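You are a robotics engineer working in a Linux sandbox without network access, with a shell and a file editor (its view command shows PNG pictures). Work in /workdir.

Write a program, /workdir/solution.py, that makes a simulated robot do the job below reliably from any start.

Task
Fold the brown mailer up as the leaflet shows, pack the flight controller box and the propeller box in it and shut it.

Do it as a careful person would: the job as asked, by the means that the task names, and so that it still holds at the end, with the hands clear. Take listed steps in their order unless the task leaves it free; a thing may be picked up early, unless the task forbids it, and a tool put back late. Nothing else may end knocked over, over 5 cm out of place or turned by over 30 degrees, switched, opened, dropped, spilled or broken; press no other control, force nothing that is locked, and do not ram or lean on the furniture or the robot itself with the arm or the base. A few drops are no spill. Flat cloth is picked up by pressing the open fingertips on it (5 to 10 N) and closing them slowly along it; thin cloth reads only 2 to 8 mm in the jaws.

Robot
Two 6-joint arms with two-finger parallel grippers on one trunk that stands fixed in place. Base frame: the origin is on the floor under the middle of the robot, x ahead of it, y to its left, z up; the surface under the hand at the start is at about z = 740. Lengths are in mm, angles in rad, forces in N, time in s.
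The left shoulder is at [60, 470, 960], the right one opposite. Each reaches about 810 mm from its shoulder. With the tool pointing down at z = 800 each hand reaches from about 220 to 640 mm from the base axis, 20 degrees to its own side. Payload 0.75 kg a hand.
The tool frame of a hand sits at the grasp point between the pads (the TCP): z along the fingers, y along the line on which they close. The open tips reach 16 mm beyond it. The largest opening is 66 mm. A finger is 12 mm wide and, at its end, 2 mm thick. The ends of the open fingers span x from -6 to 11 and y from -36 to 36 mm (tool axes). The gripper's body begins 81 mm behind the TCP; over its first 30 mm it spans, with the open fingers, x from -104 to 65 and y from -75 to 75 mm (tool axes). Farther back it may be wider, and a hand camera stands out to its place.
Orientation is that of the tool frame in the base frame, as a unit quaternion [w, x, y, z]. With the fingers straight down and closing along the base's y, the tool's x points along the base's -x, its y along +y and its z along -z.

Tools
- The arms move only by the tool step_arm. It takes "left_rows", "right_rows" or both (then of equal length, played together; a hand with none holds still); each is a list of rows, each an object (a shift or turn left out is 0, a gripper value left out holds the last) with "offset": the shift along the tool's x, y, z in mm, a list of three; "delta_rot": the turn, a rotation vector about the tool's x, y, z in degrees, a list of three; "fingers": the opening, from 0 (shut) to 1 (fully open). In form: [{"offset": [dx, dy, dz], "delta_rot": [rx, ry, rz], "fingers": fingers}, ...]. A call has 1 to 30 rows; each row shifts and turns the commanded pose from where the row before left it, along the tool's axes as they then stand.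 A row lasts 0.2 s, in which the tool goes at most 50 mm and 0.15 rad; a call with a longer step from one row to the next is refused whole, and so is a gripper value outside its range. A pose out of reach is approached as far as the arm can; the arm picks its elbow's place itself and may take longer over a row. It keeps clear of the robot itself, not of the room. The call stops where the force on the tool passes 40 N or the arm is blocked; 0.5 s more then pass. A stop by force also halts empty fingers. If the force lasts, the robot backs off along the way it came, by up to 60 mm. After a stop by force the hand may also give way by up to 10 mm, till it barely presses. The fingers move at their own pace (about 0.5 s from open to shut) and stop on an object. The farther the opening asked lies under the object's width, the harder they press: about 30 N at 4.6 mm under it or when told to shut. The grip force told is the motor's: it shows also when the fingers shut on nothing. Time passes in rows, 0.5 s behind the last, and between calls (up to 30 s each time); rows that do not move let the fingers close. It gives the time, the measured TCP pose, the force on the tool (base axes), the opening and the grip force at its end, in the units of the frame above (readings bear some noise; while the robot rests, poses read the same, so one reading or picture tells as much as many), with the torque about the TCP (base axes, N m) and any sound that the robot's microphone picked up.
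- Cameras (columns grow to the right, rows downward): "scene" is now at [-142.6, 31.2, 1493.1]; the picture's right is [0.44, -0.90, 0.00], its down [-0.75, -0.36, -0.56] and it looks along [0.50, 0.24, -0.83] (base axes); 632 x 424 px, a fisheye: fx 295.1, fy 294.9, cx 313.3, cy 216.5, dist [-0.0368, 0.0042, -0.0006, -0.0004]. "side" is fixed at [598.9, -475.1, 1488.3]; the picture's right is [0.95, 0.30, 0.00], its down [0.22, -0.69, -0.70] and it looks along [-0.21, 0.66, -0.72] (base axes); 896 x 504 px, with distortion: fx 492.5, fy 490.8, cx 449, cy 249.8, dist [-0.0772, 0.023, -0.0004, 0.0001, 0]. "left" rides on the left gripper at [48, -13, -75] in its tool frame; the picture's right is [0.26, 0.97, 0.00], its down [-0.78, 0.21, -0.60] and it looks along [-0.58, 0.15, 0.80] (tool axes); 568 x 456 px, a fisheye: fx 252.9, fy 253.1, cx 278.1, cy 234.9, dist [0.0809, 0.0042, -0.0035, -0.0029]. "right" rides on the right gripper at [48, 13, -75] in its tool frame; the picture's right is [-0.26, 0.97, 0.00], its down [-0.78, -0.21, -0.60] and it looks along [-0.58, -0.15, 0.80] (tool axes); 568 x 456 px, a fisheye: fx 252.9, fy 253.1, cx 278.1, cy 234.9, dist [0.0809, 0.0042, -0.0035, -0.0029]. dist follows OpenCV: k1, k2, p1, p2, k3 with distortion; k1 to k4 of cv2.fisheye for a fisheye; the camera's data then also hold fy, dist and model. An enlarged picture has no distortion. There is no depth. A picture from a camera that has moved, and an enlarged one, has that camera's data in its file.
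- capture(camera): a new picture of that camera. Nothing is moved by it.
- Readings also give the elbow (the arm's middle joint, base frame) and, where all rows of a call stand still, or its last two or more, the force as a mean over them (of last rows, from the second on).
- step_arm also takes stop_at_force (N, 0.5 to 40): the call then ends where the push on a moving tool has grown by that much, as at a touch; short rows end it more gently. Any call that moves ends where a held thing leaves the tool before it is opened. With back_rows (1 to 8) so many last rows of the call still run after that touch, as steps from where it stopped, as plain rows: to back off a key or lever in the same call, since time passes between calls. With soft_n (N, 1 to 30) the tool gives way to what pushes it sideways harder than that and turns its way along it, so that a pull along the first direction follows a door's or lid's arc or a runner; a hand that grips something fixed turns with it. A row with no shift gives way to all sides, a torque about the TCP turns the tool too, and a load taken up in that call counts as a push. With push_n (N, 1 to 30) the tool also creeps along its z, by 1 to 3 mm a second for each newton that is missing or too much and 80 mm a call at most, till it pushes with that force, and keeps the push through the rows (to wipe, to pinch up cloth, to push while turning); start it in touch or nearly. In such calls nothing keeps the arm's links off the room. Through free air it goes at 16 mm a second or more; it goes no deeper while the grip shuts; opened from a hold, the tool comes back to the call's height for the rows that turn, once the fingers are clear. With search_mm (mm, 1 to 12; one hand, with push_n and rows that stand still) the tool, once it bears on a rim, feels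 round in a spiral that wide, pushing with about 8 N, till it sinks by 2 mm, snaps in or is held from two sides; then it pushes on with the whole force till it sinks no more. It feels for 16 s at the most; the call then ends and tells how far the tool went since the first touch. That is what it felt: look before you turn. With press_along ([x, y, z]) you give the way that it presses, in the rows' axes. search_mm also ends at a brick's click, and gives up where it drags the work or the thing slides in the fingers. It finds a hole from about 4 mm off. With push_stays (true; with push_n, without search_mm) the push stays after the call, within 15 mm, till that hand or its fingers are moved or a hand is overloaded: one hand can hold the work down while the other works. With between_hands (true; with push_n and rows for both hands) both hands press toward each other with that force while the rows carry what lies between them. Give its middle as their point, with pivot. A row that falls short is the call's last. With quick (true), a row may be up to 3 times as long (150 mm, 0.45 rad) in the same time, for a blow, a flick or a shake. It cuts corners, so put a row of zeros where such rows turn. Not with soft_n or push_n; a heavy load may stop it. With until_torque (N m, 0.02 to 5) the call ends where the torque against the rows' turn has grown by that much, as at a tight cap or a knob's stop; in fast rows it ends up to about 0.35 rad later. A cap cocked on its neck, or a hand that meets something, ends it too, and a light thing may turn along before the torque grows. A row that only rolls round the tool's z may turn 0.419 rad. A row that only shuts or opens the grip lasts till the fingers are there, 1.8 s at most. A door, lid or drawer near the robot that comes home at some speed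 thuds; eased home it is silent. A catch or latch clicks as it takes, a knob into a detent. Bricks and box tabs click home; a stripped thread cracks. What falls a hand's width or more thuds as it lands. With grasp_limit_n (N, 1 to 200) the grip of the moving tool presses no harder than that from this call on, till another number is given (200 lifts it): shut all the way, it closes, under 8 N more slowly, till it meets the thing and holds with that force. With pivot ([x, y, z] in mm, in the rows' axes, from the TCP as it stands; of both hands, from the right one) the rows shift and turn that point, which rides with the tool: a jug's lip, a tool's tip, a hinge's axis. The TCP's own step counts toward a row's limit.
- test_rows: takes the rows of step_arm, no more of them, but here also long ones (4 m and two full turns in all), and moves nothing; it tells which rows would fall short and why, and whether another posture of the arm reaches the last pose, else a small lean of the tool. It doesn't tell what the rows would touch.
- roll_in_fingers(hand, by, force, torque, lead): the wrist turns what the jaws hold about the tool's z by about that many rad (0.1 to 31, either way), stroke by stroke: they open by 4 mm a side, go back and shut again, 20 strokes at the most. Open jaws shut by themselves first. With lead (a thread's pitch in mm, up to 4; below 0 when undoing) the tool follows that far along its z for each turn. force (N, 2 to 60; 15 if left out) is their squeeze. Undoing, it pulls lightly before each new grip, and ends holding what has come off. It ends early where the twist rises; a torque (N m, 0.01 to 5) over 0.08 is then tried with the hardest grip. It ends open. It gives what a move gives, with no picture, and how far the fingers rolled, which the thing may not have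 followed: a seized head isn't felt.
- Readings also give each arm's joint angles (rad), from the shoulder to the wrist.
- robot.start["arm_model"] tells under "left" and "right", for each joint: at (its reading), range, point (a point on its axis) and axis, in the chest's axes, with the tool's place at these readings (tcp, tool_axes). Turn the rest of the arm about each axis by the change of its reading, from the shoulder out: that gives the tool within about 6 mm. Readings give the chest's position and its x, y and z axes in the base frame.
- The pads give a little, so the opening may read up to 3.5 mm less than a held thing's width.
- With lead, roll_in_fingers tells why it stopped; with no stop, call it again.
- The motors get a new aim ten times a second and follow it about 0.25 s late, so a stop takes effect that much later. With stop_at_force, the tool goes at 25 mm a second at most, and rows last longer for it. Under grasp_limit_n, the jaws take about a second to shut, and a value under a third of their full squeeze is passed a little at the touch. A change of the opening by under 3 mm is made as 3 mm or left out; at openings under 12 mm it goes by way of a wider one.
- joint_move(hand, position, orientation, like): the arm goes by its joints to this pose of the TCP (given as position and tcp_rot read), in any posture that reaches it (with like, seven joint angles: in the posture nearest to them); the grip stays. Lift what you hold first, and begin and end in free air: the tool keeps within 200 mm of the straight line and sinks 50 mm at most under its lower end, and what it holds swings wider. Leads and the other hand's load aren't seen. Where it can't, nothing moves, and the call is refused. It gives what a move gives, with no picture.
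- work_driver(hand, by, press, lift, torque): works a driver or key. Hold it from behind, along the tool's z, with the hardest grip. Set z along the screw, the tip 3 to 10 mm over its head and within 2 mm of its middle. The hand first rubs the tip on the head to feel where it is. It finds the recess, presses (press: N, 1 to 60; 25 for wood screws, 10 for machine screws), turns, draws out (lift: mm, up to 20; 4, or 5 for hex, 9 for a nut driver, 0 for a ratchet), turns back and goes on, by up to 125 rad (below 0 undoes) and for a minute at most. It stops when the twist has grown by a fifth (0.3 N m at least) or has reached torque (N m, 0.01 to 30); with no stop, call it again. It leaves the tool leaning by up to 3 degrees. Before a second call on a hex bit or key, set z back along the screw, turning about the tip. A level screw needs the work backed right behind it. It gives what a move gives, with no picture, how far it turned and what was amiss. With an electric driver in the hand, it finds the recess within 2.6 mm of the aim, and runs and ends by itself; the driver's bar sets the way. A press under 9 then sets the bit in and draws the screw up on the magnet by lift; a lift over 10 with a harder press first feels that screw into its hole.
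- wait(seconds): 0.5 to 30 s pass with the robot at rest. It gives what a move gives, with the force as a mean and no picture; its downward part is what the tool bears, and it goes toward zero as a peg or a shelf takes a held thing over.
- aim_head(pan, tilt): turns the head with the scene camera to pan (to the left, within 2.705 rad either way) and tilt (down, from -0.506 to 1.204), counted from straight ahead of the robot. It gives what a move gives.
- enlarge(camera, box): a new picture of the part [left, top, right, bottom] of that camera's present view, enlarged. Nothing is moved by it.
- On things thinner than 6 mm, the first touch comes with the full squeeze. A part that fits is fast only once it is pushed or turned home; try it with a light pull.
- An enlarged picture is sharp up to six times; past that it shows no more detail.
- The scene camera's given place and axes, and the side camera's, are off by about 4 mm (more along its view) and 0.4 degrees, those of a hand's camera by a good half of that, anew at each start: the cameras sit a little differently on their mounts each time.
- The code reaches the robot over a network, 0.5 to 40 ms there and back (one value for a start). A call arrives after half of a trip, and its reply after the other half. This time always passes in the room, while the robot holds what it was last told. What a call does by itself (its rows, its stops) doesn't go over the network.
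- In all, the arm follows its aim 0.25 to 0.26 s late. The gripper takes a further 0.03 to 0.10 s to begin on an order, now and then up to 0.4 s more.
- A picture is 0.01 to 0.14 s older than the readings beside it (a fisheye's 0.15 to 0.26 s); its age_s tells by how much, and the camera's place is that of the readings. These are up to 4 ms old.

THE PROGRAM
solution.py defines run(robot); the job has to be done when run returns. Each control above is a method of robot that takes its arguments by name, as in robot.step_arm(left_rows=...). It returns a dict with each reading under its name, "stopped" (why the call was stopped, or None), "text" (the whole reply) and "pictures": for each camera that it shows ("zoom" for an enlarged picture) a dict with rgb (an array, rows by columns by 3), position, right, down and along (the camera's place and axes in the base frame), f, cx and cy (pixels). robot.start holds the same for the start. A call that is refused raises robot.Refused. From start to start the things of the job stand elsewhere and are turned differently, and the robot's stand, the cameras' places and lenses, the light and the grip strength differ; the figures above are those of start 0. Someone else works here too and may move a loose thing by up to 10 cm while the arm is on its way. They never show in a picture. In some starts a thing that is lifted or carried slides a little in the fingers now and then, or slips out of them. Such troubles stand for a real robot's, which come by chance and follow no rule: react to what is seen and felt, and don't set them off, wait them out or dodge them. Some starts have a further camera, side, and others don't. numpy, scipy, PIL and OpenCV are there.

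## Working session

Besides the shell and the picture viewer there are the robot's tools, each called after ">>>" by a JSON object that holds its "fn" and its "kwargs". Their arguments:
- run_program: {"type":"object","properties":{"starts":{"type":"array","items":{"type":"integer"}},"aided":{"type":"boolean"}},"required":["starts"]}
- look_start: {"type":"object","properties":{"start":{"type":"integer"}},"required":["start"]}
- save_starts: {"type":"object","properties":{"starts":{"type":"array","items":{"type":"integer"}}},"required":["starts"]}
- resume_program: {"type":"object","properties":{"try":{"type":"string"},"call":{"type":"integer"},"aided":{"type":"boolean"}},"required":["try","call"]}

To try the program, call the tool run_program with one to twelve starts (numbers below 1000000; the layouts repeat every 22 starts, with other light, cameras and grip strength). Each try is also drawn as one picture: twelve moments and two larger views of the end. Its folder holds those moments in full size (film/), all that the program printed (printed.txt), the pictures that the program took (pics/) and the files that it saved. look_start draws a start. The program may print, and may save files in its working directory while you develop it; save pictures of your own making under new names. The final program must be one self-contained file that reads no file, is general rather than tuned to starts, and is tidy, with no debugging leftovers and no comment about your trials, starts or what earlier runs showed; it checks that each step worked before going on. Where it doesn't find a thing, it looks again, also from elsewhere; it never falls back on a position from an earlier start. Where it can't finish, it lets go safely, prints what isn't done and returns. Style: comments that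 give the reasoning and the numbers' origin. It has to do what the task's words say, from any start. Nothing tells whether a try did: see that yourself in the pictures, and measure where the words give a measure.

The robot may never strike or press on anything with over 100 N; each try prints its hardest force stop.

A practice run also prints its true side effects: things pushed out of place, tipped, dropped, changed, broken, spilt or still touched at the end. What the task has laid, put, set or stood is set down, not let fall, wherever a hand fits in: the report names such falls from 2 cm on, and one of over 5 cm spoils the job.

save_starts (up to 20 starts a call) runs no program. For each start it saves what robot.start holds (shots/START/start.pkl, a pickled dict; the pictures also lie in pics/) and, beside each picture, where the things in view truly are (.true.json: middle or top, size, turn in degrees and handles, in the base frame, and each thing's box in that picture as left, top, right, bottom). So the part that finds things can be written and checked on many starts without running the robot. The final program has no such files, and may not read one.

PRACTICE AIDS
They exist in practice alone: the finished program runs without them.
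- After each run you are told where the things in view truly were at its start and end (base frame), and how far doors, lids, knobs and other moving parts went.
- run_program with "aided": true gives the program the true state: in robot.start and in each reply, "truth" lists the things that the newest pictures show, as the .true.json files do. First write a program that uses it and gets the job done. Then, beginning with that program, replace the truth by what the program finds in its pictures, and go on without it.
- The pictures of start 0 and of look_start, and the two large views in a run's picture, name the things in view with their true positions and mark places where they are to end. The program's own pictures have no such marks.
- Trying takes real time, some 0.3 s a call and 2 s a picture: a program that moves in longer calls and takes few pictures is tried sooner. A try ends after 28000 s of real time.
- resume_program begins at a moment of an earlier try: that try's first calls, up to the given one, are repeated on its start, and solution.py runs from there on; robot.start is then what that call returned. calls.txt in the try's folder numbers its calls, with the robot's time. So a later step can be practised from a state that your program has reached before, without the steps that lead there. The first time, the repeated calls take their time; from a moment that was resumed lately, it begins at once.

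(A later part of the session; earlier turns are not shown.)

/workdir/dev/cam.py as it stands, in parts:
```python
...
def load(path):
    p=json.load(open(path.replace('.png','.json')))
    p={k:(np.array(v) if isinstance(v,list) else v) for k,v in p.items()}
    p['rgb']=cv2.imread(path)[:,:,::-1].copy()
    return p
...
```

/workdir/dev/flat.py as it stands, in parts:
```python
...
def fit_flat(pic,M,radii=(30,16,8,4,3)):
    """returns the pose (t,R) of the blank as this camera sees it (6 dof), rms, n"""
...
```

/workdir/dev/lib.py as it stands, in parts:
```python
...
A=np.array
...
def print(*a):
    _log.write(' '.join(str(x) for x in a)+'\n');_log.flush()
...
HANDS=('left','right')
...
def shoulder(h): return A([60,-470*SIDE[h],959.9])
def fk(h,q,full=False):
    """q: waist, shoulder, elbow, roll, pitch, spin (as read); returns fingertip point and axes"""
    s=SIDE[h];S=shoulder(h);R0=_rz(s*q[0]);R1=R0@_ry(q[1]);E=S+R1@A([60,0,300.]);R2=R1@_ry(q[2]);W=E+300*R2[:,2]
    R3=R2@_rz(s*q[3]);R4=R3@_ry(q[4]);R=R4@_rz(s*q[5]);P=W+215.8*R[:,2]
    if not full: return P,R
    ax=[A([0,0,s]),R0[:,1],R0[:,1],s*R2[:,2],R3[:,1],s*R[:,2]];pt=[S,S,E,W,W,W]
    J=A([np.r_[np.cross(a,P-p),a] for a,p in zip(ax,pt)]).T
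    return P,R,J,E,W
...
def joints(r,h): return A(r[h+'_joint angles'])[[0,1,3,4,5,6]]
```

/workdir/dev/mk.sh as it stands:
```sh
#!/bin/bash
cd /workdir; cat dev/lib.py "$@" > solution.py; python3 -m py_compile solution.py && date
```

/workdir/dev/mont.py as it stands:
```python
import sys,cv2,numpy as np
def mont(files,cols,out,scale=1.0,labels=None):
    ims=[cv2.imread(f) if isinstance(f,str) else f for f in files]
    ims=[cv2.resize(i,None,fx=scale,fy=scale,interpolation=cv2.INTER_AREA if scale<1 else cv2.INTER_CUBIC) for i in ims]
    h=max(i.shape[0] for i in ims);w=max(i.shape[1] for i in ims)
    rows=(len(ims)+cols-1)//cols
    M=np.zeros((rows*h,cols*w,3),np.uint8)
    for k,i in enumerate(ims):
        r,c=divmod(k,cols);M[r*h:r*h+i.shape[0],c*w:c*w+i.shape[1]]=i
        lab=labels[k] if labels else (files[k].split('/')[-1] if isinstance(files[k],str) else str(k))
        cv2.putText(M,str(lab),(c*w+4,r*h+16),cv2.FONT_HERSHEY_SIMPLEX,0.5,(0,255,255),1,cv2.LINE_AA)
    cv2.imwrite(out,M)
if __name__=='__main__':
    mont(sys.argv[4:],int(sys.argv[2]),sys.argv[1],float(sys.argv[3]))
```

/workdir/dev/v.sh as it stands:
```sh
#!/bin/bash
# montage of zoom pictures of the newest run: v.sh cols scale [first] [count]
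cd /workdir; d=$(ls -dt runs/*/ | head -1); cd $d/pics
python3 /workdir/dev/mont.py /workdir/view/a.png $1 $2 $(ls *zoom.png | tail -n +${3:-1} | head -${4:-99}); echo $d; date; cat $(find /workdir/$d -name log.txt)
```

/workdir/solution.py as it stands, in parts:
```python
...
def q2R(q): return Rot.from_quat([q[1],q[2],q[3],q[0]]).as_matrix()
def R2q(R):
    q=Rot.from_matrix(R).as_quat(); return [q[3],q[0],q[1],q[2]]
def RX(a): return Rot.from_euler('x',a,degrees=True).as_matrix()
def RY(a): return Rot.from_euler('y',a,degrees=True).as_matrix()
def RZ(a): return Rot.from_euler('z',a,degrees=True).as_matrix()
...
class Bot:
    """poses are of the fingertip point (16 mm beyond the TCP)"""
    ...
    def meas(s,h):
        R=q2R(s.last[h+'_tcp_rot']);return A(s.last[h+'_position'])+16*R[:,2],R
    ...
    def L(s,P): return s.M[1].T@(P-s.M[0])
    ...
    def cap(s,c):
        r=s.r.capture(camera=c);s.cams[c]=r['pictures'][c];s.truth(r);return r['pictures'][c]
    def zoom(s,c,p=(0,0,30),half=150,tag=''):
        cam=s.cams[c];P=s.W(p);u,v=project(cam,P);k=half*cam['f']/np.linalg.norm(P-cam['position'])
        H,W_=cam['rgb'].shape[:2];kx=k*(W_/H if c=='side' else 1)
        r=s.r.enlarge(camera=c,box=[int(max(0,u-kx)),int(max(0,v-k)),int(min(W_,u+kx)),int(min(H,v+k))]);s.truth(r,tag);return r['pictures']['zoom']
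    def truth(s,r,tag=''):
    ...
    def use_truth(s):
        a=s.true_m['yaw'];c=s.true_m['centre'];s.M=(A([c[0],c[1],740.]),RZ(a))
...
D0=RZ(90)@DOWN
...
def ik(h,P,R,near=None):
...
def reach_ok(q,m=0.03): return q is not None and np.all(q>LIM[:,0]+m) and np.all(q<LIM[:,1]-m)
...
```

View /workdir/start0/pics/000_side.png

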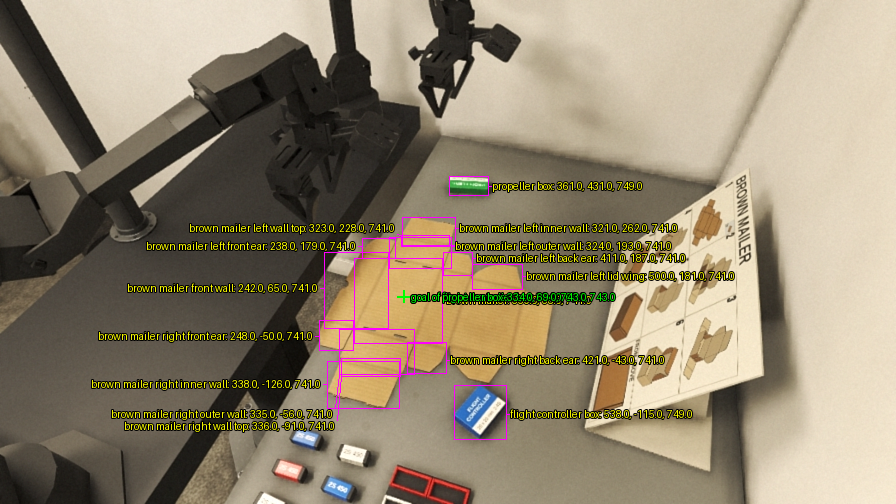

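View /workdir/start0/pics/000_scene.png

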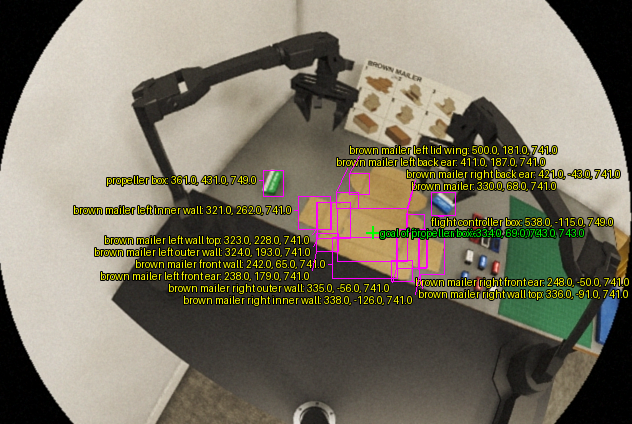

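```bash
cd /workdir; cat > dev/lay.py <<'E'
import json,glob
for n in range(22):
    T={}
    for f in glob.glob(f'shots/{n}/pics/*.true.json'):
        for x in json.load(open(f))['things']: T[x['name']]=x
    m=T['brown mailer'];s=f"{n:2d} M {m['centre'][:2]} {m['yaw']:5.0f}"
    for k in ('flight controller box','propeller box'):
        if k in T: s+=f" | {k[:4]} {T[k]['centre'][:2]} {T[k]['yaw']:5.0f}"
    print(s,[k for k in T if 'mailer' not in k and 'box' not in k][:0])
E
python3 dev/lay.py; cat dev/e1.py | head -60; cat runs/012_start0/printed.txt | tail -30
```

```text
 0 M [330.0, 68.0]   -88 | flig [538.0, -115.0]    69 | prop [361.0, 431.0]  -167 []
 1 M [406.0, 91.0]   -28 | flig [396.0, -130.0]   136 | prop [310.0, 434.0]    49 []
 2 M [376.0, 186.0]   -94 | flig [406.0, -139.0]   172 | prop [543.0, 394.0]   -69 []
 3 M [392.0, 135.0]   -87 | flig [451.0, -175.0]  -166 | prop [396.0, 494.0]     2 []
 4 M [362.0, 172.0]   -64 | flig [419.0, -143.0]    70 | prop [406.0, 508.0]   -49 []
 5 M [362.0, 214.0]   -67 | flig [316.0, -116.0]    43 | prop [320.0, 500.0]   -87 []
 6 M [368.0, 106.0]  -114 | flig [422.0, -150.0]    59 | prop [417.0, 437.0]   -55 []
 7 M [339.0, 153.0]   -92 | flig [507.0, -133.0]     0 | prop [360.0, 479.0]     1 []
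 8 M [355.0, 134.0]   -79 | flig [349.0, -163.0]    75 | prop [530.0, 399.0]   -17 []
 9 M [384.0, 177.0]   -46 | flig [392.0, -68.0]   -66 | prop [307.0, 442.0]    31 []
10 M [332.0, 104.0]   -94 | flig [411.0, -163.0]   106 | prop [289.0, 433.0]   -72 []
11 M [361.0, 127.0]  -120 | flig [368.0, -125.0]   122 | prop [300.0, 499.0]   129 []
12 M [391.0, 174.0]  -132 | flig [316.0, -163.0]   -32 | prop [366.0, 424.0]   163 []
13 M [352.0, 108.0]  -111 | flig [400.0, -145.0]   100 | prop [335.0, 379.0]  -175 []
14 M [329.0, 149.0]   -62 | flig [305.0, -109.0]    17 | prop [367.0, 506.0]   -17 []
15 M [373.0, 161.0]   -71 | flig [300.0, -116.0]   -42 | prop [361.0, 454.0]   -14 []
16 M [372.0, 79.0]   -61 | flig [295.0, -166.0]  -104 | prop [341.0, 465.0]    19 []
17 M [360.0, 110.0]  -112 | flig [398.0, -146.0]   117 | prop [283.0, 364.0]   -66 []
18 M [399.0, 131.0]   -45 | flig [331.0, -158.0]  -141 | prop [350.0, 441.0]  -125 []
19 M [328.0, 109.0]  -121 | flig [388.0, -170.0]   -22 | prop [324.0, 376.0]   -22 []
20 M [407.0, 248.0]  -168 | flig [350.0, -111.0]  -147 | prop [356.0, 465.0]  -125 []
21 M [344.0, 130.0]   -83 | flig [377.0, -171.0]  -123 | prop [488.0, 363.0]    87 []
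def run(robot):
    b=Bot(robot);b.truth(robot.start);b.use_truth()
    robot.aim_head(pan=-0.1,tilt=0.95);b.cap('scene')
    RL=RY(-25)@D0   # leaning: points toward +x
    RR=RY(20)@D0
    Y=80
    b.go(left=[((-100,0,150),RL,0),((-60,88,60),RL,0),((-60,88,12),RL)],right=[((150,Y,150),RR,1),((130,Y,60),RR,1)])
    b.go(left=[((-60,88,-8),RL)],speed=8)
    a=20
    off=33*A([np.cos(np.radians(a)),0,-np.sin(np.radians(a))])
    f=lambda x,z,y=Y:(A([x,y,z])-off,RR)
    b.go(right=[f(160,40),f(156,10),f(154,-1)],speed=15)
    b.go(right=[f(134,-3)],speed=5)
    arc=lambda t,r=44,c=90:f(c+r*np.cos(np.radians(t)),r*np.sin(np.radians(t))+7)
    b.go(right=[arc(t) for t in (0,10,20,30,40,50,60,70)],speed=5)
    b.zoom('scene',(90,Y,20),60,'70')
    b.go(right=[arc(60,70),arc(30,80)],speed=8)
    b.zoom('scene',(90,Y,20),60,'rel')
    arc=lambda t,r=38:f(90+r*np.cos(np.radians(t)),r*np.sin(np.radians(t)))
    b.go(right=[f(160,8),f(135,8)],speed=10)
    for top,hold in ((85,0),(85,0),(85,15),(110,0),(135,0),(155,0),(185,0),(185,15)):
        b.go(right=[arc(t) for t in np.linspace(30,top,6)],speed=15)
        if hold: robot.wait(seconds=hold)
        b.zoom('scene',(90,Y,20),60,f'push {top}')
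        b.go(right=[arc(t) for t in np.linspace(top,30,6)]+[f(140,10)],speed=15,quiet=True)
        b.zoom('scene',(90,Y,20),60,'rel')
    robot.wait(seconds=20)
    b.zoom('scene',(90,Y,20),60,'rel+20')
```

```bash
cd /workdir; cat dev/id1.py; cat dev/id2.py; cat dev/e2.py; python3 -c "
import pickle
d=pickle.load(open('dev/cal.pkl','rb'));print(len(d));print(d[0])"
```

```text
import sys,os;os.chdir('/tmp');sys.path.insert(0,'/workdir/dev')
from lib import *
from builtins import print
np.set_printoptions(precision=3)
for run in ('012_start7','012_start10'):
  D=pickle.load(open(f'/workdir/runs/{run}/data.pkl','rb'))
  for h in HANDS:
    dq=[];tau=[];sg=[];prev=None
    for d in D['data']:
        if d['h']!=h: continue
        r=d['r'];q=joints(r,h);qc=ik(h,*d['cmd'],q)
        R=q2R(r[h+'_tcp_rot']);qm=ik(h,A(r[h+'_position'])+16*R[:,2],R,q)
        P,R,J,_,_=fk(h,q,True)
        F=A(r[h+'_contact_force']);T=A(r[h+'_wrist_torque'])*1000+np.cross(-16*R[:,2],F)
        dq.append(qm-qc);tau.append(J.T@np.r_[F,T]/1000);sg.append(qc-prev if prev is not None else 0*qc);prev=qc
    dq,tau,sg=A(dq),A(tau),A(sg)
    print(run,h)
    for j in range(6):
        X=np.c_[dq[:,j],np.ones(len(dq))];k=np.linalg.lstsq(X,tau[:,j],rcond=None)[0]
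        m=np.abs(sg[:,j])>0.03
        X2=np.c_[np.sign(sg[m,j]),np.ones(m.sum())];k2=np.linalg.lstsq(X2,dq[m,j],rcond=None)[0]
        print(j,'K',k,'res',np.std(X@k-tau[:,j]).round(3),' lag mrad',1000*k2,'res',(1000*np.std(X2@k2-dq[m,j])).round(2))
import sys,os;os.chdir('/tmp');sys.path.insert(0,'/workdir/dev')
exec(open('/workdir/dev/lib.py').read());exec(open('/workdir/dev/flat.py').read())
from builtins import print
from mont import mont
out=[];ims=[]
for run,yaw in (('012_start7',-92.2),('012_start10',-94.4)):
  D=pickle.load(open(f'/workdir/runs/{run}/data.pkl','rb'));M=(D['M'][0],RZ(yaw))
  for d in D['data']:
    if d['pic'] is None: continue
    h=d['h'];r=d['r'];res=fit_flat(d['pic'],M)
    if res is None: print('none');continue
    (t,R),e,n=res
    Q=M[1]@R.T;Rm=q2R(r[h+'_tcp_rot']);Pm=A(r[h+'_position'])+16*Rm[:,2];Pt=Q@(Pm-t)+M[0]
    rv=np.degrees(Rot.from_matrix(Q).as_rotvec())
    out.append(dict(run=run,h=h,q=joints(r,h),Pm=Pm,Rm=Rm,Pt=Pt,Q=Q,e=e,n=n,tq=r[h+'_wrist_torque']))
    if run=='012_start10': print(h[0],joints(r,h).round(1),f'e{e:.2f} n{n:3d}','dP',Pt-Pm,'rot(tool)',Rm.T@rv)
    if len(out)%9==0:
        im=d['pic']['rgb'][...,::-1].copy();cv2.polylines(im,[(project(d['pic'],np.c_[OUT,np.full(len(OUT),2.8)]@R.T+t)*16).astype(np.int32)],True,(0,0,255),1,cv2.LINE_AA,4);ims.append(im)
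pickle.dump(out,open('/workdir/dev/cal.pkl','wb'));mont(ims[:8],4,'/workdir/view/a.png',0.7)
def run(robot):
    b=Bot(robot);b.truth(robot.start);b.use_truth()
    rng=np.random.default_rng(int(b.M[0][0]));data=[]
    M=b.M;b.M=(np.zeros(3),np.eye(3))
    park={'left':A([330,450,980.]),'right':A([300,-330,980.])}
    b.go(left=[(park['left'],DOWN,1)],right=[(park['right'],DOWN,1)])
    for h in HANDS:
        n=0
        while n<16:
            P=M[0]+M[1]@A([rng.uniform(-120,120),rng.uniform(-20,120),rng.uniform(40,170)])
            d=P-shoulder(h);psi=np.degrees(np.arctan2(d[1],d[0]))
            R=RZ(psi)@RY(-rng.uniform(-10,45))@RX(rng.uniform(-25,25))@RZ(-psi+rng.uniform(-70,70))@DOWN
            if P[0]<290 or (P-130*R[:,2])[0]<290 or P[0]>520: continue
            P0,R0=b.cmd[h];rv=Rot.from_matrix(R0.T@R).as_rotvec()
            if not all(reach_ok(q:=ik(h,P0+(P-P0)*t,R0@Rot.from_rotvec(rv*t).as_matrix()),0.08) and q[4]>0.25 for t in np.linspace(0,1,12)): continue
            n+=1
            r=b.go(**{h:[(P,R)]})
            data.append(dict(h=h,cmd=b.cmd[h],r=r,pic=b.cap(h)))
            if n%2==0:
                for k in range(3):
                    d=rng.normal(size=3);d*=12/np.linalg.norm(d)
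                    r=b.go(**{h:[(P+d,R)]},speed=6)
                    data.append(dict(h=h,cmd=b.cmd[h],r=r,pic=b.cap(h) if k==0 else None))
        b.go(**{h:[(b.cmd[h][0]+[0,0,100],b.cmd[h][1]),(park[h],DOWN)]})
    pickle.dump(dict(data=data,M=M,start=robot.start),open('data.pkl','wb'))
96
{'run': '012_start7', 'h': 'left', 'q': array([ 0.44 ,  0.168,  2.047,  0.859,  0.487, -0.133]), 'Pm': array([445.38073738, 203.99830039, 898.71289445]), 'Rm': array([[-0.94608268, -0.00914599,  0.32379609],
       [-0.19402709,  0.81643977, -0.54385623],
       [-0.2593859 , -0.57735817, -0.7741941 ]]), 'Pt': array([443.07240309, 210.67240739, 901.82933108]), 'Q': array([[ 0.99964402,  0.02655116,  0.00261923],
       [-0.02646255,  0.99921527, -0.02947166],
       [-0.00339968,  0.02939186,  0.99956218]]), 'e': np.float64(0.13974139959469603), 'n': 106, 'tq': [0.01, 0.02, 0.01]}
```

```bash
cd /workdir; python3 dev/id1.py; python3 dev/id2.py
```

```text
012_start7 left
0 K [-1.45   0.075] res 0.404  lag mrad [-4.606 31.393] res 38.51
1 K [-0.47   0.209] res 0.554  lag mrad [-8.628 56.928] res 57.85
2 K [0.463 0.206] res 1.422  lag mrad [  1.963 -74.406] res 76.55
3 K [0.019 0.001] res 0.138  lag mrad [-317.102 -351.564] res 597.21
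4 K [-0.02   0.105] res 0.998  lag mrad [-54.11  113.807] res 152.91
5 K [-0.004  0.   ] res 0.042  lag mrad [ 54.493 153.978] res 627.62
012_start7 right
0 K [32.083 -0.044] res 0.359  lag mrad [-4.18   1.372] res 1.96
1 K [2.756 0.263] res 0.604  lag mrad [-14.678   7.276] res 7.36
2 K [58.736  0.419] res 1.161  lag mrad [-8.952 -4.943] res 13.78
3 K [-0.635  0.004] res 0.085  lag mrad [-5.285  0.792] res 8.22
4 K [-46.714   0.338] res 1.067  lag mrad [-2.864  5.679] res 6.87
5 K [1.524 0.002] res 0.035  lag mrad [-4.056  0.195] res 7.72
012_start10 left
0 K [18.921  0.111] res 0.35  lag mrad [-4.851 -1.769] res 2.18
1 K [24.007 -0.052] res 0.478  lag mrad [-12.225   9.344] res 3.13
2 K [101.864   0.721] res 0.519  lag mrad [-9.447 -5.327] res 3.99
3 K [-0.747  0.01 ] res 0.121  lag mrad [-11.136  -5.323] res 21.14
4 K [3.778 0.07 ] res 0.657  lag mrad [-1.137  4.154] res 4.76
5 K [0.439 0.001] res 0.046  lag mrad [-10.549   3.059] res 21.35
012_start10 right
0 K [35.461 -0.109] res 0.534  lag mrad [-2.484  0.645] res 3.01
1 K [3.109 0.373] res 0.549  lag mrad [-13.711   4.441] res 8.58
2 K [51.633  0.075] res 1.304  lag mrad [-7.845  3.885] res 13.97
3 K [-3.121  0.005] res 0.124  lag mrad [-0.422  3.77 ] res 9.5
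4 K [-8.222  0.172] res 1.165  lag mrad [-3.367 -1.072] res 8.93
5 K [1.762 0.005] res 0.039  lag mrad [-3.846 -1.065] res 8.58
l [ 0.5  0.4  2.   0.6  0.4 -0.5] e0.12 n121 dP [-2.  10.7  8.7] rot(tool) [-1.4 -0.6  1.2]
l [ 0.7  0.4  1.9  1.   0.6 -0.9] e0.16 n113 dP [ 4.9 13.8 -1.8] rot(tool) [-2.1 -0.2  0.4]
l [ 0.7  0.4  1.9  1.   0.6 -0.9] e0.16 n102 dP [4.1 8.8 2.3] rot(tool) [-1.  -0.7  1. ]
l [ 0.5  0.2  1.9  0.3  0.7 -0.8] e0.15 n133 dP [-2.6 -8.4  4.3] rot(tool) [ 0.2 -1.9 -0.3]
l [0.8 0.4 1.9 0.8 0.5 0.5] e0.13 n136 dP [0.8 6.  2.9] rot(tool) [ 0.4 -0.9  1.6]
l [0.8 0.5 1.9 0.8 0.5 0.5] e0.12 n127 dP [0.6 4.9 4.4] rot(tool) [ 0.5 -1.2  1.1]
l [0.8 0.5 1.6 0.3 0.6 1.4] e0.13 n116 dP [-8.1  3.8  1.4] rot(tool) [0.8 0.8 1.3]
l [ 0.7  0.6  1.5 -0.1  1.1  0.9] e0.17 n 95 dP [-1.1 -6.7  5.8] rot(tool) [ 2.3 -0.2  0. ]
l [ 0.7  0.6  1.5 -0.1  1.1  0.9] e0.18 n 85 dP [-2.7  1.1  4.3] rot(tool) [ 0.8 -0.4  1.2]
l [1.  0.6 1.6 0.4 0.6 1.3] e0.13 n132 dP [3.5 9.6 3.8] rot(tool) [ 0.3 -0.6  1.7]
l [ 0.6  0.3  2.1  0.4  0.3 -0.5] e0.16 n106 dP [-2.9 -1.5  4.8] rot(tool) [-0.7 -0.3 -0. ]
l [ 0.6  0.3  2.1  0.4  0.3 -0.6] e0.12 n100 dP [-1.2  4.   7.4] rot(tool) [-1.  -0.8  1.2]
l [ 0.8  0.5  1.9 -0.4  0.7  1.2] e0.13 n 97 dP [-2.9  0.6  5.2] rot(tool) [ 1.7 -0.6  2.6]
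l [ 0.9  0.5  2.  -1.8  0.3  1.9] e0.10 n112 dP [-7.5  7.5  0.1] rot(tool) [-0.1  1.9 -1.7]
l [ 0.9  0.5  2.  -1.9  0.3  1.9] e0.13 n108 dP [-6.7  3.4  1.2] rot(tool) [0.8 0.7 1.1]
l [ 0.9  0.3  1.8 -0.2  1.1  2.2] e0.10 n109 dP [-2.8 -5.   1.6] rot(tool) [ 1.6 -0.3  3.2]
l [ 0.8  0.3  1.8 -0.1  1.   0.2] e0.12 n104 dP [-2.   0.6  4.1] rot(tool) [-0.2 -1.1 -0.6]
l [ 0.7  0.3  1.8 -0.1  1.   0.2] e0.10 n102 dP [-1.8 -1.7  4.1] rot(tool) [ 0.1 -1.   1.2]
l [ 0.7  0.3  1.9  0.5  0.8 -0.9] e0.17 n134 dP [3.9 4.  4.8] rot(tool) [-2.1 -0.   0. ]
l [ 0.8  0.4  1.7 -0.1  0.9  1.2] e0.17 n128 dP [-3.7  0.6  4.8] rot(tool) [1.8 0.2 3. ]
l [ 0.8  0.4  1.7 -0.   0.9  1.2] e0.16 n128 dP [-4.1 -0.2  4.4] rot(tool) [ 0.9 -0.6  1.3]
l [0.7 0.6 1.4 0.7 0.8 0.2] e0.16 n 82 dP [-0.8 11.5  1.1] rot(tool) [-1.2 -1.   0.7]
l [0.6 0.6 1.5 0.4 1.  0.8] e0.15 n113 dP [ 0.5 -4.5  7.5] rot(tool) [ 2.  -1.   2.5]
l [0.6 0.6 1.5 0.4 1.  0.8] e0.12 n120 dP [1.6 0.9 3.7] rot(tool) [ 0.9 -0.7  1.2]
r [1.  0.4 1.7 0.2 0.3 1.4] e0.10 n142 dP [ 2.1 -6.8  4.9] rot(tool) [-0.6 -0.1 -1.1]
r [1.  0.7 1.3 0.3 0.8 1. ] e0.13 n106 dP [2.8 1.2 7.7] rot(tool) [-2.4 -0.5 -0.6]
r [1.  0.8 1.3 0.3 0.8 1. ] e0.11 n 98 dP [ 3.4 -1.   4. ] rot(tool) [-1.7 -0.1 -1.1]
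r [ 0.9  0.5  1.8  1.2  0.5 -1. ] e0.11 n139 dP [ 6.1 -3.6  2.5] rot(tool) [ 1.1 -1.5 -1.1]
r [ 1.1  1.   0.8 -0.1  0.7  0.1] e0.10 n 79 dP [-2.4 -4.3  3.9] rot(tool) [-1.9 -1.4 -0.7]
r [ 1.1  1.1  0.7 -0.2  0.8  0.1] e0.12 n 82 dP [-0.5 -1.1  1.7] rot(tool) [-1.  -1.1 -1.5]
r [ 1.2  1.1  0.6 -0.5  0.9  0.8] e0.15 n107 dP [ 0.8 -2.9 -2.3] rot(tool) [-1.9  0.5 -2.5]
r [0.9 0.5 1.6 0.7 0.7 1.6] e0.09 n151 dP [5.5 0.3 3.1] rot(tool) [-1.6  0.2 -2.4]
r [0.9 0.5 1.6 0.7 0.7 1.6] e0.11 n167 dP [ 5.9 -1.7  3.2] rot(tool) [-1.6  0.7 -1.1]
r [0.9 0.7 1.3 0.6 0.6 1.4] e0.13 n168 dP [ 0.4 -5.3  3.3] rot(tool) [-1.1  0.5 -0.8]
r [0.9 0.9 0.8 0.4 1.  1. ] e0.09 n117 dP [ 1.8 -0.4  4.8] rot(tool) [-2.5 -0.  -0.4]
r [0.9 0.8 0.9 0.5 1.  1. ] e0.10 n118 dP [3.4 0.9 2.8] rot(tool) [-1.9  0.1 -1.6]
r [ 0.9  0.5  1.7  0.8  0.5 -0.1] e0.11 n146 dP [ 5.  -2.2  3.6] rot(tool) [-0.2 -1.6 -1.1]
r [ 1.1  0.8  1.3 -0.5  0.9  2. ] e0.12 n 76 dP [-3.4 -0.   1.5] rot(tool) [-1.4  1.9 -2.5]
r [ 1.1  0.8  1.3 -0.5  0.9  2. ] e0.12 n 76 dP [-2.3 -0.6 -1. ] rot(tool) [-0.4  1.4 -1.6]
r [ 1.   1.   0.9 -0.2  0.5  1.9] e0.12 n 89 dP [ 0.8 -8.7  2.5] rot(tool) [ 0.   0.4 -1.8]
r [1.  1.  0.8 0.4 0.8 1. ] e0.09 n105 dP [ 6.4 -1.4  5.2] rot(tool) [-2.2 -1.  -1.1]
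r [1.  1.  0.9 0.4 0.7 1. ] e0.08 n 93 dP [ 4.5 -0.4  2.6] rot(tool) [-1.6 -0.2 -1.3]
r [ 1.1  0.8  1.2 -0.2  0.9  2.3] e0.15 n104 dP [0.4 4.2 0.2] rot(tool) [-0.4  2.1 -2.2]
r [ 1.2  0.8  1.2 -0.5  0.5  1.4] e0.10 n102 dP [-0.4 -4.1  1.1] rot(tool) [-0.6  0.3  0. ]
r [ 1.2  0.8  1.2 -0.5  0.5  1.4] e0.10 n103 dP [-0.2 -0.9  1.9] rot(tool) [-1.2  0.1 -1.2]
r [ 1.1  0.8  1.5 -0.7  0.7  2.4] e0.45 n 39 dP [ 2.8 -2.7 -7.9] rot(tool) [-2.6  1.2 -4.4]
r [0.8 0.9 0.9 0.3 1.1 1. ] e0.16 n 98 dP [1.2 1.2 2.2] rot(tool) [-2.3 -1.  -1.1]
r [0.8 0.9 1.  0.3 1.1 1. ] e0.20 n 98 dP [3.5 1.2 5.1] rot(tool) [-1.9  0.4 -1.6]
```

```bash
cd /workdir; cat > dev/id3.py <<'E'
import sys,os;os.chdir('/tmp');sys.path.insert(0,'/workdir/dev')
exec(open('/workdir/dev/lib.py').read())
from builtins import print
cal=pickle.load(open('/workdir/dev/cal.pkl','rb'))
i=0
for run in ('012_start7','012_start10'):
  D=pickle.load(open(f'/workdir/runs/{run}/data.pkl','rb'))
  for h in HANDS:
    prev=None;rows=[];ys=[];play=np.zeros(6);info=[]
    for d in D['data']:
        if d['h']!=h: continue
        q=joints(d['r'],h)
        dq=q-prev if prev is not None else 0*q;prev=q
        play=np.clip(play+dq/0.012,-1,1)
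        if d['pic'] is None: continue
        c=cal[i];i+=1
        if c['n']<60: continue
        P,R,J,E,W=fk(h,q,True)
        y=np.r_[c['Pt']-c['Pm'],Rot.from_matrix(c['Q']).as_rotvec()]
        # gravity torque proxies
        S=shoulder(h);g=A([0,0,-1.])
        ms=[(0.8,(S+E)/2),(0.7,(E+W)/2),(0.9,W+90*R[:,2])]
        tau=np.zeros(6)
        pts=[S,S,E,W,W,W]
        for j in range(6):
            for k,(m,p) in enumerate(ms):
                if j<=1 or (j==2 and k>=1) or k==2: tau[j]+=J[3:,j]@np.cross(p-pts[j],g)*m*9.81/1000
        cam=np.zeros((6,6));cam[:3,:3]=R;cam[3:,3:]=R
        X=np.c_[J,J*play,(J*tau)[:,1:5],cam,(J*np.tanh(tau/0.05))[:,3:4]]
        w=A([1,1,1,200,200,200]);rows.append(X*w[:,None]);ys.append(y*w);info.append(d['pic']['age_s'])
    X=np.vstack(rows);y=np.concatenate(ys)
    sig=np.r_[[.02]*6,[.02]*6,[.02]*4,[2]*3,[.01]*3,.02]
    k=np.linalg.solve(X.T@X+np.diag(1/sig**2),X.T@y);res=(y-X@k).reshape(-1,6)
    print(run,h,'age',np.mean(info).round(2),'raw',y.reshape(-1,6).std(0),'res',res.std(0))
    print('  off',1000*k[:6],'play',1000*k[6:12],'flex',1000*k[12:16],'cam',k[16:19],1000*k[19:22],1000*k[22:])
E
python3 dev/id3.py
```

```text
012_start7 left age 0.19 raw [3.3 3.5 1.4 3.1 2.3 3.7] res [2.5 2.6 1.6 2.6 2.  2.4]
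  off [ -2.3  -5.8 -24.7   1.7  -2.2 -18.3] play [-5.6 -4.7 -5.5 -8.6 -1.9 -9.7] flex [ 0.8  8.1 40.8 13.6] cam [-1.3  1.4 -1.6] [-4.8  5.6  4.6] [-4.]
012_start7 right age 0.21 raw [3.6 4.2 3.6 4.6 5.1 4.7] res [2.1 2.8 2.4 2.3 2.5 2.9]
  off [-25.1  23.1 -35.4  76.4 -20.8 -81. ] play [ -4.9  -3.6  -2.9 -10.6  -2.7 -15.5] flex [-3.6 13.  49.4 -0.4] cam [-1.  -0.4 -1.3] [ -1.9   3.6 -20.2] [-11.3]
012_start10 left age 0.21 raw [3.4 5.7 2.4 3.1 3.  4.4] res [1.5 3.  1.5 1.9 1.7 3.4]
  off [  1.8  -3.2  -7.9   9.6 -28.8 -18.9] play [ -3.9  -1.2  -2.3 -12.4  -5.9 -12.5] flex [-0.5  8.2 29.5 10.4] cam [-0.9  2.3 -6.1] [-4.3 -4.6  4.7] [-4.2]
012_start10 right age 0.17 raw [2.8 2.8 2.1 2.8 3.2 3.5] res [1.  1.4 1.3 1.  1.1 1.5]
  off [-10.6 -21.   -3.4  30.9 -32.9 -44.8] play [ -0.6  -6.7 -10.1  -5.8  -8.6  -5.1] flex [ 0.7  8.3 -5.1 13.5] cam [ 0.7  1.  -0.5] [ -5.   -5.7 -11.2] [-0.]
```

```bash
cd /workdir; cat > dev/lib2.py <<'E'
LAG=A([4.5,13,9,5,3,5])/1000
SAG=A([0,7,-4,0,4.5,0])/1000
class Bot2(Bot):
    """with friction feed-forward; s.want is the wanted pose, s.cmd the commanded one"""
    def __init__(s,robot,watch=600):
        Bot.__init__(s,robot,watch=watch)
        s.want=dict(s.cmd);s.q={h:joints(s.last,h) for h in HANDS};s.play={h:np.zeros(6) for h in HANDS}
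    def sync(s,h):
        s.cmd[h]=s.want[h]=s.meas(h);s.q[h]=joints(s.last,h);s.play[h]*=0
    def go(s,left=None,right=None,speed=30,wspeed=7,quiet=False,ff=1,**kw):
        paths={h:w for h,w in zip(HANDS,(left,right)) if w}
        rows={h:[] for h in paths}
        for k in range(max(len(w) for w in paths.values())):
            seg={};n=1
            for h,w in paths.items():
                wp=w[min(k,len(w)-1)];P,R=s.W(wp[0],wp[1]);P0,R0=s.want[h]
                rv=Rot.from_matrix(R0.T@R).as_rotvec()
                n=max(n,np.ceil(np.linalg.norm(P-P0)/speed-1e-6),np.ceil(np.degrees(np.linalg.norm(rv))/wspeed-1e-6))
                seg[h]=(P0,R0,P,rv,wp[2] if len(wp)>2 else None);s.want[h]=(P,R)
            n=int(n)
            for h,(P0,R0,P,rv,f) in seg.items():
                for i in range(1,n+1):
                    Rn=R0@Rot.from_rotvec(rv*i/n).as_matrix();Pn=P0+(P-P0)*i/n
                    q=ik(h,Pn,Rn,s.q[h])
                    if not reach_ok(q,0.02): raise RuntimeError(f'{h} out of reach {s.L(Pn)} {q}')
                    s.play[h]=np.clip(s.play[h]+(q-s.q[h])/0.002,-1,1);s.q[h]=q
                    d=fk(h,q,True)[2]@(ff*LAG*s.play[h]-SAG)
                    Pn=Pn+d[:3];Rn=Rot.from_rotvec(d[3:]).as_matrix()@Rn
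                    Pk,Rk=s.cmd[h]
                    row={'offset':(Rk.T@(Pn-16*Rn[:,2]-Pk+16*Rk[:,2])).tolist(),'delta_rot':np.degrees(Rot.from_matrix(Rk.T@Rn).as_rotvec()).tolist()}
                    if f is not None: row['fingers']=float(f)
                    rows[h].append(row);s.cmd[h]=(Pn,Rn)
        n=len(next(iter(rows.values())))
        for i in range(0,n,30):
            s.last=s.r.step_arm(**{h+'_rows':rows[h][i:i+30] for h in rows},**kw)
            extra=[l for l in s.last['text'].split('\n') if not l.startswith(('time_s','left_','right_','stops so far','stopped in','chest','head pan','left joints','right joints'))]
            if s.last['stopped'] or extra: print('   !!',s.last['stopped'],extra)
            if s.last['stopped'] and 'commanded pose is now the measured' in s.last['stopped']:
                for h in paths: s.sync(h)
                break
        if not quiet:
            for h in paths: s.show(h)
        return s.last
    def show(s,h):
        P,R=s.meas(h);C,RC=s.want[h]
        print(f"  t{s.last['time_s']:.0f} {h[0]} at",s.L(P),'err',s.M[1].T@(P-C),'F',s.M[1].T@A(s.last[h+'_contact_force']),'gap',s.last[h+'_finger_gap'])
    def jump(s,h,p,R):
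        Bot.jump(s,h,p,R);s.want[h]=s.cmd[h];s.q[h]=joints(s.last,h);s.play[h]*=0
    def fix(s,h,tag=''):
        """true minus read fingertip place, from the hand camera's view of the flat blank"""
        pic=s.cap(h);res=fit_flat(pic,s.M)
        if res is None: print('fix none');return np.zeros(3)
        (t,R),e,n=res;Q=s.M[1]@R.T;Pm,Rm=s.meas(h);d=s.M[1].T@(Q@(Pm-t)+s.M[0]-Pm)
        print('  fix',tag,h[0],d,np.degrees(s.M[1].T@Rot.from_matrix(Q).as_rotvec()),f'e{e:.2f} n{n} age',pic['age_s']);return d
E
cat > dev/e3.py <<'E'
def run(robot):
    b=Bot2(robot,watch=900);b.truth(robot.start);b.use_truth()
    robot.aim_head(pan=0.1,tilt=0.95);b.cap('scene')
    RH=RY(28)@RZ(90)@D0      # right hand: closing along y, body leaning to the right
    a=15
    RL=RX(a)@RZ(-90)@D0      # left hand: closing along y, body leaning toward the robot
    off=33*A([0,-np.cos(np.radians(a)),-np.sin(np.radians(a))])
    X=-35
    f=lambda y,z,x=X:(A([x,y,z])-off,RL)
    b.go(left=[(A([-60,0,260]),RZ(-90)@D0,1),f(-135,90)],right=[((150,0,250),RH,1),((70,0,80),RH,1)])
    b.fix('left','now');robot.wait(seconds=1.5);b.fix('left','later')
    b.fix('right','now')
    b.go(right=[((60,0,15),RH)],left=[f(-135,15)],speed=15)
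    b.fix('left','now');robot.wait(seconds=1.5);b.fix('left','later')
    b.go(right=[((60,0,-5),RH)],speed=5)
    b.go(left=[f(-133,-3)],speed=5)
    b.zoom('scene',(0,-40,20),130,'down')
    b.go(left=[f(-114,-3)],speed=5)
    b.zoom('scene',(0,-40,20),130,'pushed')
    arc=lambda t,r=56:f(-56.5-r*np.cos(np.radians(t)),r*np.sin(np.radians(t))+2)
    b.go(left=[arc(t) for t in (0,10,20,30,40)],speed=5)
    b.zoom('scene',(0,-40,20),130,'40')
    b.go(left=[arc(30,80),f(-140,60)+(0,)],speed=10)
    b.go(right=[((60,0,20),RH),((60,35,20),RH,0),((60,35,20),RH,0),((60,35,-5),RH,0)],speed=8)
    RV=RZ(-90)@D0
    g=lambda t,r=45:(A([X,-56.5-r*np.cos(np.radians(t)),r*np.sin(np.radians(t))+3]),RX(25 if t<90 else 10)@RV)
    b.go(left=[((X,-130,30),RX(30)@RV),((X,-130,5),RX(30)@RV),((X,-112,5),RX(30)@RV)],speed=10)
    b.zoom('scene',(0,-40,20),130,'rel')
    for top in (90,120,150,180,180):
        b.go(left=[g(t) for t in np.linspace(20,top,8)],speed=12)
        b.zoom('scene',(0,-40,20),130,f'push {top}')
        b.go(left=[g(t) for t in np.linspace(top,20,8)],speed=15,quiet=True)
        b.zoom('scene',(0,-40,20),130,'rel')
E
cat > dev/dry.py <<'E'
"""dry run of solution.py on a saved start: kinematics only"""
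import sys,os,pickle,json,glob,builtins,time
os.makedirs('/tmp/dry',exist_ok=True);os.chdir('/tmp/dry');sys.path.insert(0,'/workdir')
import numpy as np
from scipy.spatial.transform import Rotation as Rot
import solution as S
class Fake:
    class Refused(Exception): pass
    def __init__(s,n):
        s.start=pickle.load(open(f'/workdir/shots/{n}/start.pkl','rb'));T={}
        for f in glob.glob(f'/workdir/shots/{n}/pics/*.true.json'):
            for x in json.load(open(f))['things']: T[x['name']]=x
        s.start['truth']=list(T.values());s.st={k:v for k,v in s.start.items() if k not in('pictures','truth')};s.st['text']='';s.st['stopped']=None
    def step_arm(s,left_rows=None,right_rows=None,**kw):
        for h,rows in (('left',left_rows),('right',right_rows)):
            if not rows: continue
            P=np.array(s.st[h+'_position']);R=S.q2R(s.st[h+'_tcp_rot'])
            for r in rows:
                o=np.array(r.get('offset',[0,0,0]));w=np.radians(r.get('delta_rot',[0,0,0]))
                assert np.linalg.norm(o)<=50 and np.linalg.norm(w)<=.15,(h,r)
                P=P+R@o;R=R@Rot.from_rotvec(w).as_matrix()
            s.st[h+'_position']=P.tolist();s.st[h+'_tcp_rot']=S.R2q(R);n=len(rows)
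        s.st['time_s']+=.2*n+.5;return dict(s.st)
    def joint_move(s,hand,position,orientation,**k):
        s.st[hand+'_position']=position;s.st[hand+'_tcp_rot']=orientation;s.st['time_s']+=3;return dict(s.st)
    def wait(s,seconds): s.st['time_s']+=seconds;return dict(s.st)
    def aim_head(s,**k): return dict(s.st)
    def capture(s,camera): return dict(s.st,pictures={camera:s.start['pictures'][camera]})
    def enlarge(s,camera,box): return dict(s.st,pictures={'zoom':s.start['pictures'][camera]})
if hasattr(S,'Bot2'): S.Bot2.fix=lambda *a,**k:np.zeros(3)
r=Fake(int(sys.argv[1]));S.run(r);builtins.print('dry ok, time',round(r.st['time_s']))
E
dev/mk.sh dev/flat.py dev/lib2.py dev/e3.py; python3 dev/dry.py 3
```

```text
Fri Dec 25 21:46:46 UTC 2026
dry ok, time 54
```

>>> {"fn": "run_program", "kwargs": {"starts": [3], "aided": true}}

```text
start 3: the program ran to its end; ended at 57 s after 42 calls; force stops 0; side effects: mailer is still touched; picture: runs/013_start3/film.png
truly, at the start (base frame, mm): brown mailer middle [392.0, 135.0, 741.0], turned -87.0 degrees; flight controller box middle [451.0, -175.0, 749.0], turned -166.0 degrees; brown mailer inside top [396.0, 135.0, 743.0], turned -87.0 degrees; propeller box middle [396.0, 494.0, 749.0], turned 2.0 degrees; brown mailer right front ear middle [311.0, 16.0, 741.0], turned to -0.0 degrees (shut 90.0, open 0.0); brown mailer right outer wall middle [398.0, 10.0, 741.0], turned to -0.0 degrees (shut 90.0, open 0.0); brown mailer right wall top middle [399.0, -25.0, 741.0], turned to 0.0 degrees (shut 90.0, open 0.0); brown mailer right inner wall middle [401.0, -59.0, 741.0], turned to 0.0 degrees (shut 90.0, open 0.0); brown mailer right back ear middle [484.0, 24.0, 741.0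], turned to 0.0 degrees (shut 90.0, open 0.0); brown mailer front wall middle [304.0, 131.0, 741.0], turned to 0.0 degrees (shut 90.0, open 0.0); brown mailer left inner wall middle [384.0, 329.0, 741.0], turned to 0.0 degrees (shut 90.0, open 0.0); brown mailer left wall top middle [385.0, 295.0, 741.0], turned to 0.0 degrees (shut 90.0, open 0.0); brown mailer left outer wall middle [387.0, 260.0, 741.0], turned to -0.0 degrees (shut 90.0, open 0.0); brown mailer back wall middle [480.0, 139.0, 741.0], turned to -0.0 degrees (shut 90.0, open 0.0); brown mailer left front ear middle [300.0, 246.0, 741.0], turned to -0.0 degrees (shut 90.0, open 0.0); brown mailer left back ear middle [474.0, 254.0, 741.0], turned to 0.0 degrees (shut 90.0, open 0.0)
truly, at the end (base frame, mm): brown mailer middle [395.0, 140.0, 741.0], turned -87.0 degrees; flight controller box middle [451.0, -175.0, 749.0], turned -166.0 degrees; brown mailer inside top [399.0, 140.0, 743.0], turned -87.0 degrees; propeller box middle [396.0, 494.0, 749.0], turned 2.0 degrees; brown mailer right back ear middle [486.0, 29.0, 742.0], turned to 0.0 degrees (shut 90.0, open 0.0); brown mailer right outer wall middle [400.0, 15.0, 741.0], turned to 0.0 degrees (shut 90.0, open 0.0); brown mailer front wall middle [307.0, 136.0, 742.0], turned to 0.0 degrees (shut 90.0, open 0.0); brown mailer back wall middle [483.0, 144.0, 741.0], turned to 0.0 degrees (shut 90.0, open 0.0); brown mailer right wall top middle [402.0, -20.0, 742.0], turned to -0.0 degrees (shut 90.0, open 0.0); brown mailer left front ear middle [303.0, 251.0, 742.0], turned to 0.0 degrees (shut 90.0, open 0.0); brown mailer right inner wall middle [403.0, -54.0, 742.0], turned to -0.0 degrees (shut 90.0, open 0.0); brown mailer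 right front ear middle [313.0, 21.0, 742.0], turned to 0.0 degrees (shut 90.0, open 0.0); brown mailer right lid wing middle [574.0, 42.0, 741.0], turned to 0.0 degrees (shut 90.0, open 0.0); brown mailer lid middle [569.0, 147.0, 742.0], turned to -0.0 degrees (shut 90.0, open 0.0); brown mailer left outer wall middle [389.0, 265.0, 742.0], turned to 0.0 degrees (shut 90.0, open 0.0); brown mailer left wall top middle [388.0, 299.0, 742.0], turned to -0.0 degrees (shut 90.0, open 0.0)
truly, parts that move: brown mailer right front ear turns from 90 (shut) to 0 (open) degrees: -0 at the start, -0 to -0 on the way, 0 at the end; brown mailer right outer wall turns from 90 (shut) to 0 (open) degrees: -0 at the start, -0 to -0 on the way, 0 at the end; brown mailer right wall top turns from 90 (shut) to 0 (open) degrees: 0 at the start, 0 to 0 on the way, -0 at the end; brown mailer right inner wall turns from 90 (shut) to 0 (open) degrees: 0 at the start, 0 to 0 on the way, -0 at the end; brown mailer right back ear turns from 90 (shut) to 0 (open) degrees: 0 at the start, 0 to 0 on the way, 0 at the end; brown mailer front wall turns from 90 (shut) to 0 (open) degrees: 0 at the start, 0 to 0 on the way, 0 at the end; brown mailer left inner wall turns from 90 (shut) to 0 (open) degrees: 0 at the start, 0 to 0 on the way, 0 at the end; brown mailer left wall top turns from 90 (shut) to 0 (open) degrees: 0 at the start, 0 to 0 on the way, -0 at the end
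```

```bash
cd /workdir; dev/v.sh 5 0.4
```

```text
runs/013_start3/
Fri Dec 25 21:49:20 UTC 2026
 T  M[392.0, 135.0, 741.0] y-87.0 t0
 T  M[392.0, 135.0, 741.0] y-87.0 t0
  t6 l at [ -35.7 -102.    97.9] err [-0.7  1.2 -0.7] F [0.6 0.8 2. ] gap 66.0
  t6 r at [70.6 -0.4 82.8] err [ 0.6 -0.4  2.8] F [ 4.3 -4.  -0.1] gap 66.0
 T  M[392.0, 135.0, 741.0] y-87.0 t0
  fix now l [12.7  2.1  4.1] [-0.1 -1.  -0.8] e0.10 n169 age 0.171
 T  M[392.0, 135.0, 741.0] y-87.0 t0
  fix later l [13.6 -0.4 -0.4] [ 0.5 -0.7 -1. ] e0.10 n165 age 0.196
 T  M[392.0, 135.0, 741.0] y-87.0 t0
  fix now r [6.  2.8 7. ] [-0.9  1.4  1.6] e0.11 n138 age 0.2
  t10 l at [ -37.8 -101.9   23.5] err [-2.8  1.3 -0. ] F [ 0.6 -0.   1.9] gap 66.0
  t10 r at [61.1  0.5 16.5] err [1.1 0.5 1.5] F [ 5.3 -5.   1.3] gap 66.0
 T  M[392.0, 135.0, 741.0] y-87.0 t0
  fix now l [14.6 -1.2  2.2] [ 0.3 -0.8 -1. ] e0.14 n140 age 0.174
 T  M[392.0, 135.0, 741.0] y-87.0 t0
  fix later l [14.7 -1.4 -1.6] [ 0.4 -0.7 -1.1] e0.10 n128 age 0.189
  t13 r at [57.4  3.2  3.3] err [-2.6  3.2  8.3] F [ 6.3 -4.3  6.3] gap 65.7
  t15 l at [ -37.8 -100.1    9.6] err [-2.8  1.   4. ] F [-9.7 -8.6 19.1] gap 66.0
 T down M[394.0, 138.0, 741.0] y-87.0 t0
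  t16 l at [ -36.2 -100.2    9. ] err [ -1.2 -18.1   3.5] F [-17.3 -20.8  28.6] gap 66.0
 T pushed M[394.0, 138.0, 741.0] y-87.0 t0
  t19 l at [-36.7 -66.5  47.1] err [-1.7  1.   0.5] F [-0.4 -0.2 -3.6] gap 66.0
 T 40 M[394.0, 138.0, 742.0] y-87.0 t0
  t20 l at [ -38.2 -107.    70.2] err [-3.2  1.1  1.7] F [ 4.1  2.6 -2.3] gap 0.0
  t24 r at [56.7 37.8  3. ] err [-3.3  2.8  8. ] F [ 6.  -4.8  6.1] gap 0.0
   !! None ["left hand out of reach, approached as far as the arm can: row 4 (row 4: the arm would meet the robot's body; short by 9.0 mm and 0.052 rad)"]
  t25 l at [ -37.  -119.3   44.9] err [-2.  -7.3 39.9] F [1.9 0.  2.1] gap 0.0
 T rel M[394.0, 139.0, 741.0] y-88.0 t0
  t28 l at [-43.2 -63.5  77.9] err [-8.2 -7.  29.9] F [-3.8 -3.1  0.8] gap 0.0
 T push 90 M[394.0, 139.0, 741.0] y-87.0 t0
 T rel M[394.0, 139.0, 741.0] y-87.0 t0
  t33 l at [-43.4 -43.8  69.3] err [-8.4 -9.8 27.4] F [-3.1 -2.4  0.8] gap 0.0
 T push 120 M[394.0, 139.0, 741.0] y-87.0 t0
 T rel M[394.0, 139.0, 741.0] y-87.0 t0
  t39 l at [-42.2 -28.3  52.9] err [ -7.2 -10.8  27.4] F [-1.6 -3.9  1. ] gap 0.0
 T push 150 M[395.0, 139.0, 741.0] y-87.0 t0
 T rel M[395.0, 139.0, 741.0] y-87.0 t0
  t46 l at [-42.3 -24.8  29.8] err [ -7.3 -13.3  26.8] F [-2.8 -3.3  0.5] gap 0.0
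 T push 180 M[395.0, 139.0, 741.0] y-87.0 t0
 T rel M[395.0, 140.0, 741.0] y-87.0 t0
  t53 l at [-42.3 -23.2  29.9] err [ -7.3 -11.7  26.9] F [-2.9 -2.9  1.8] gap 0.0
 T push 180 M[395.0, 140.0, 741.0] y-87.0 t0
 T rel M[395.0, 140.0, 741.0] y-87.0 t0
```

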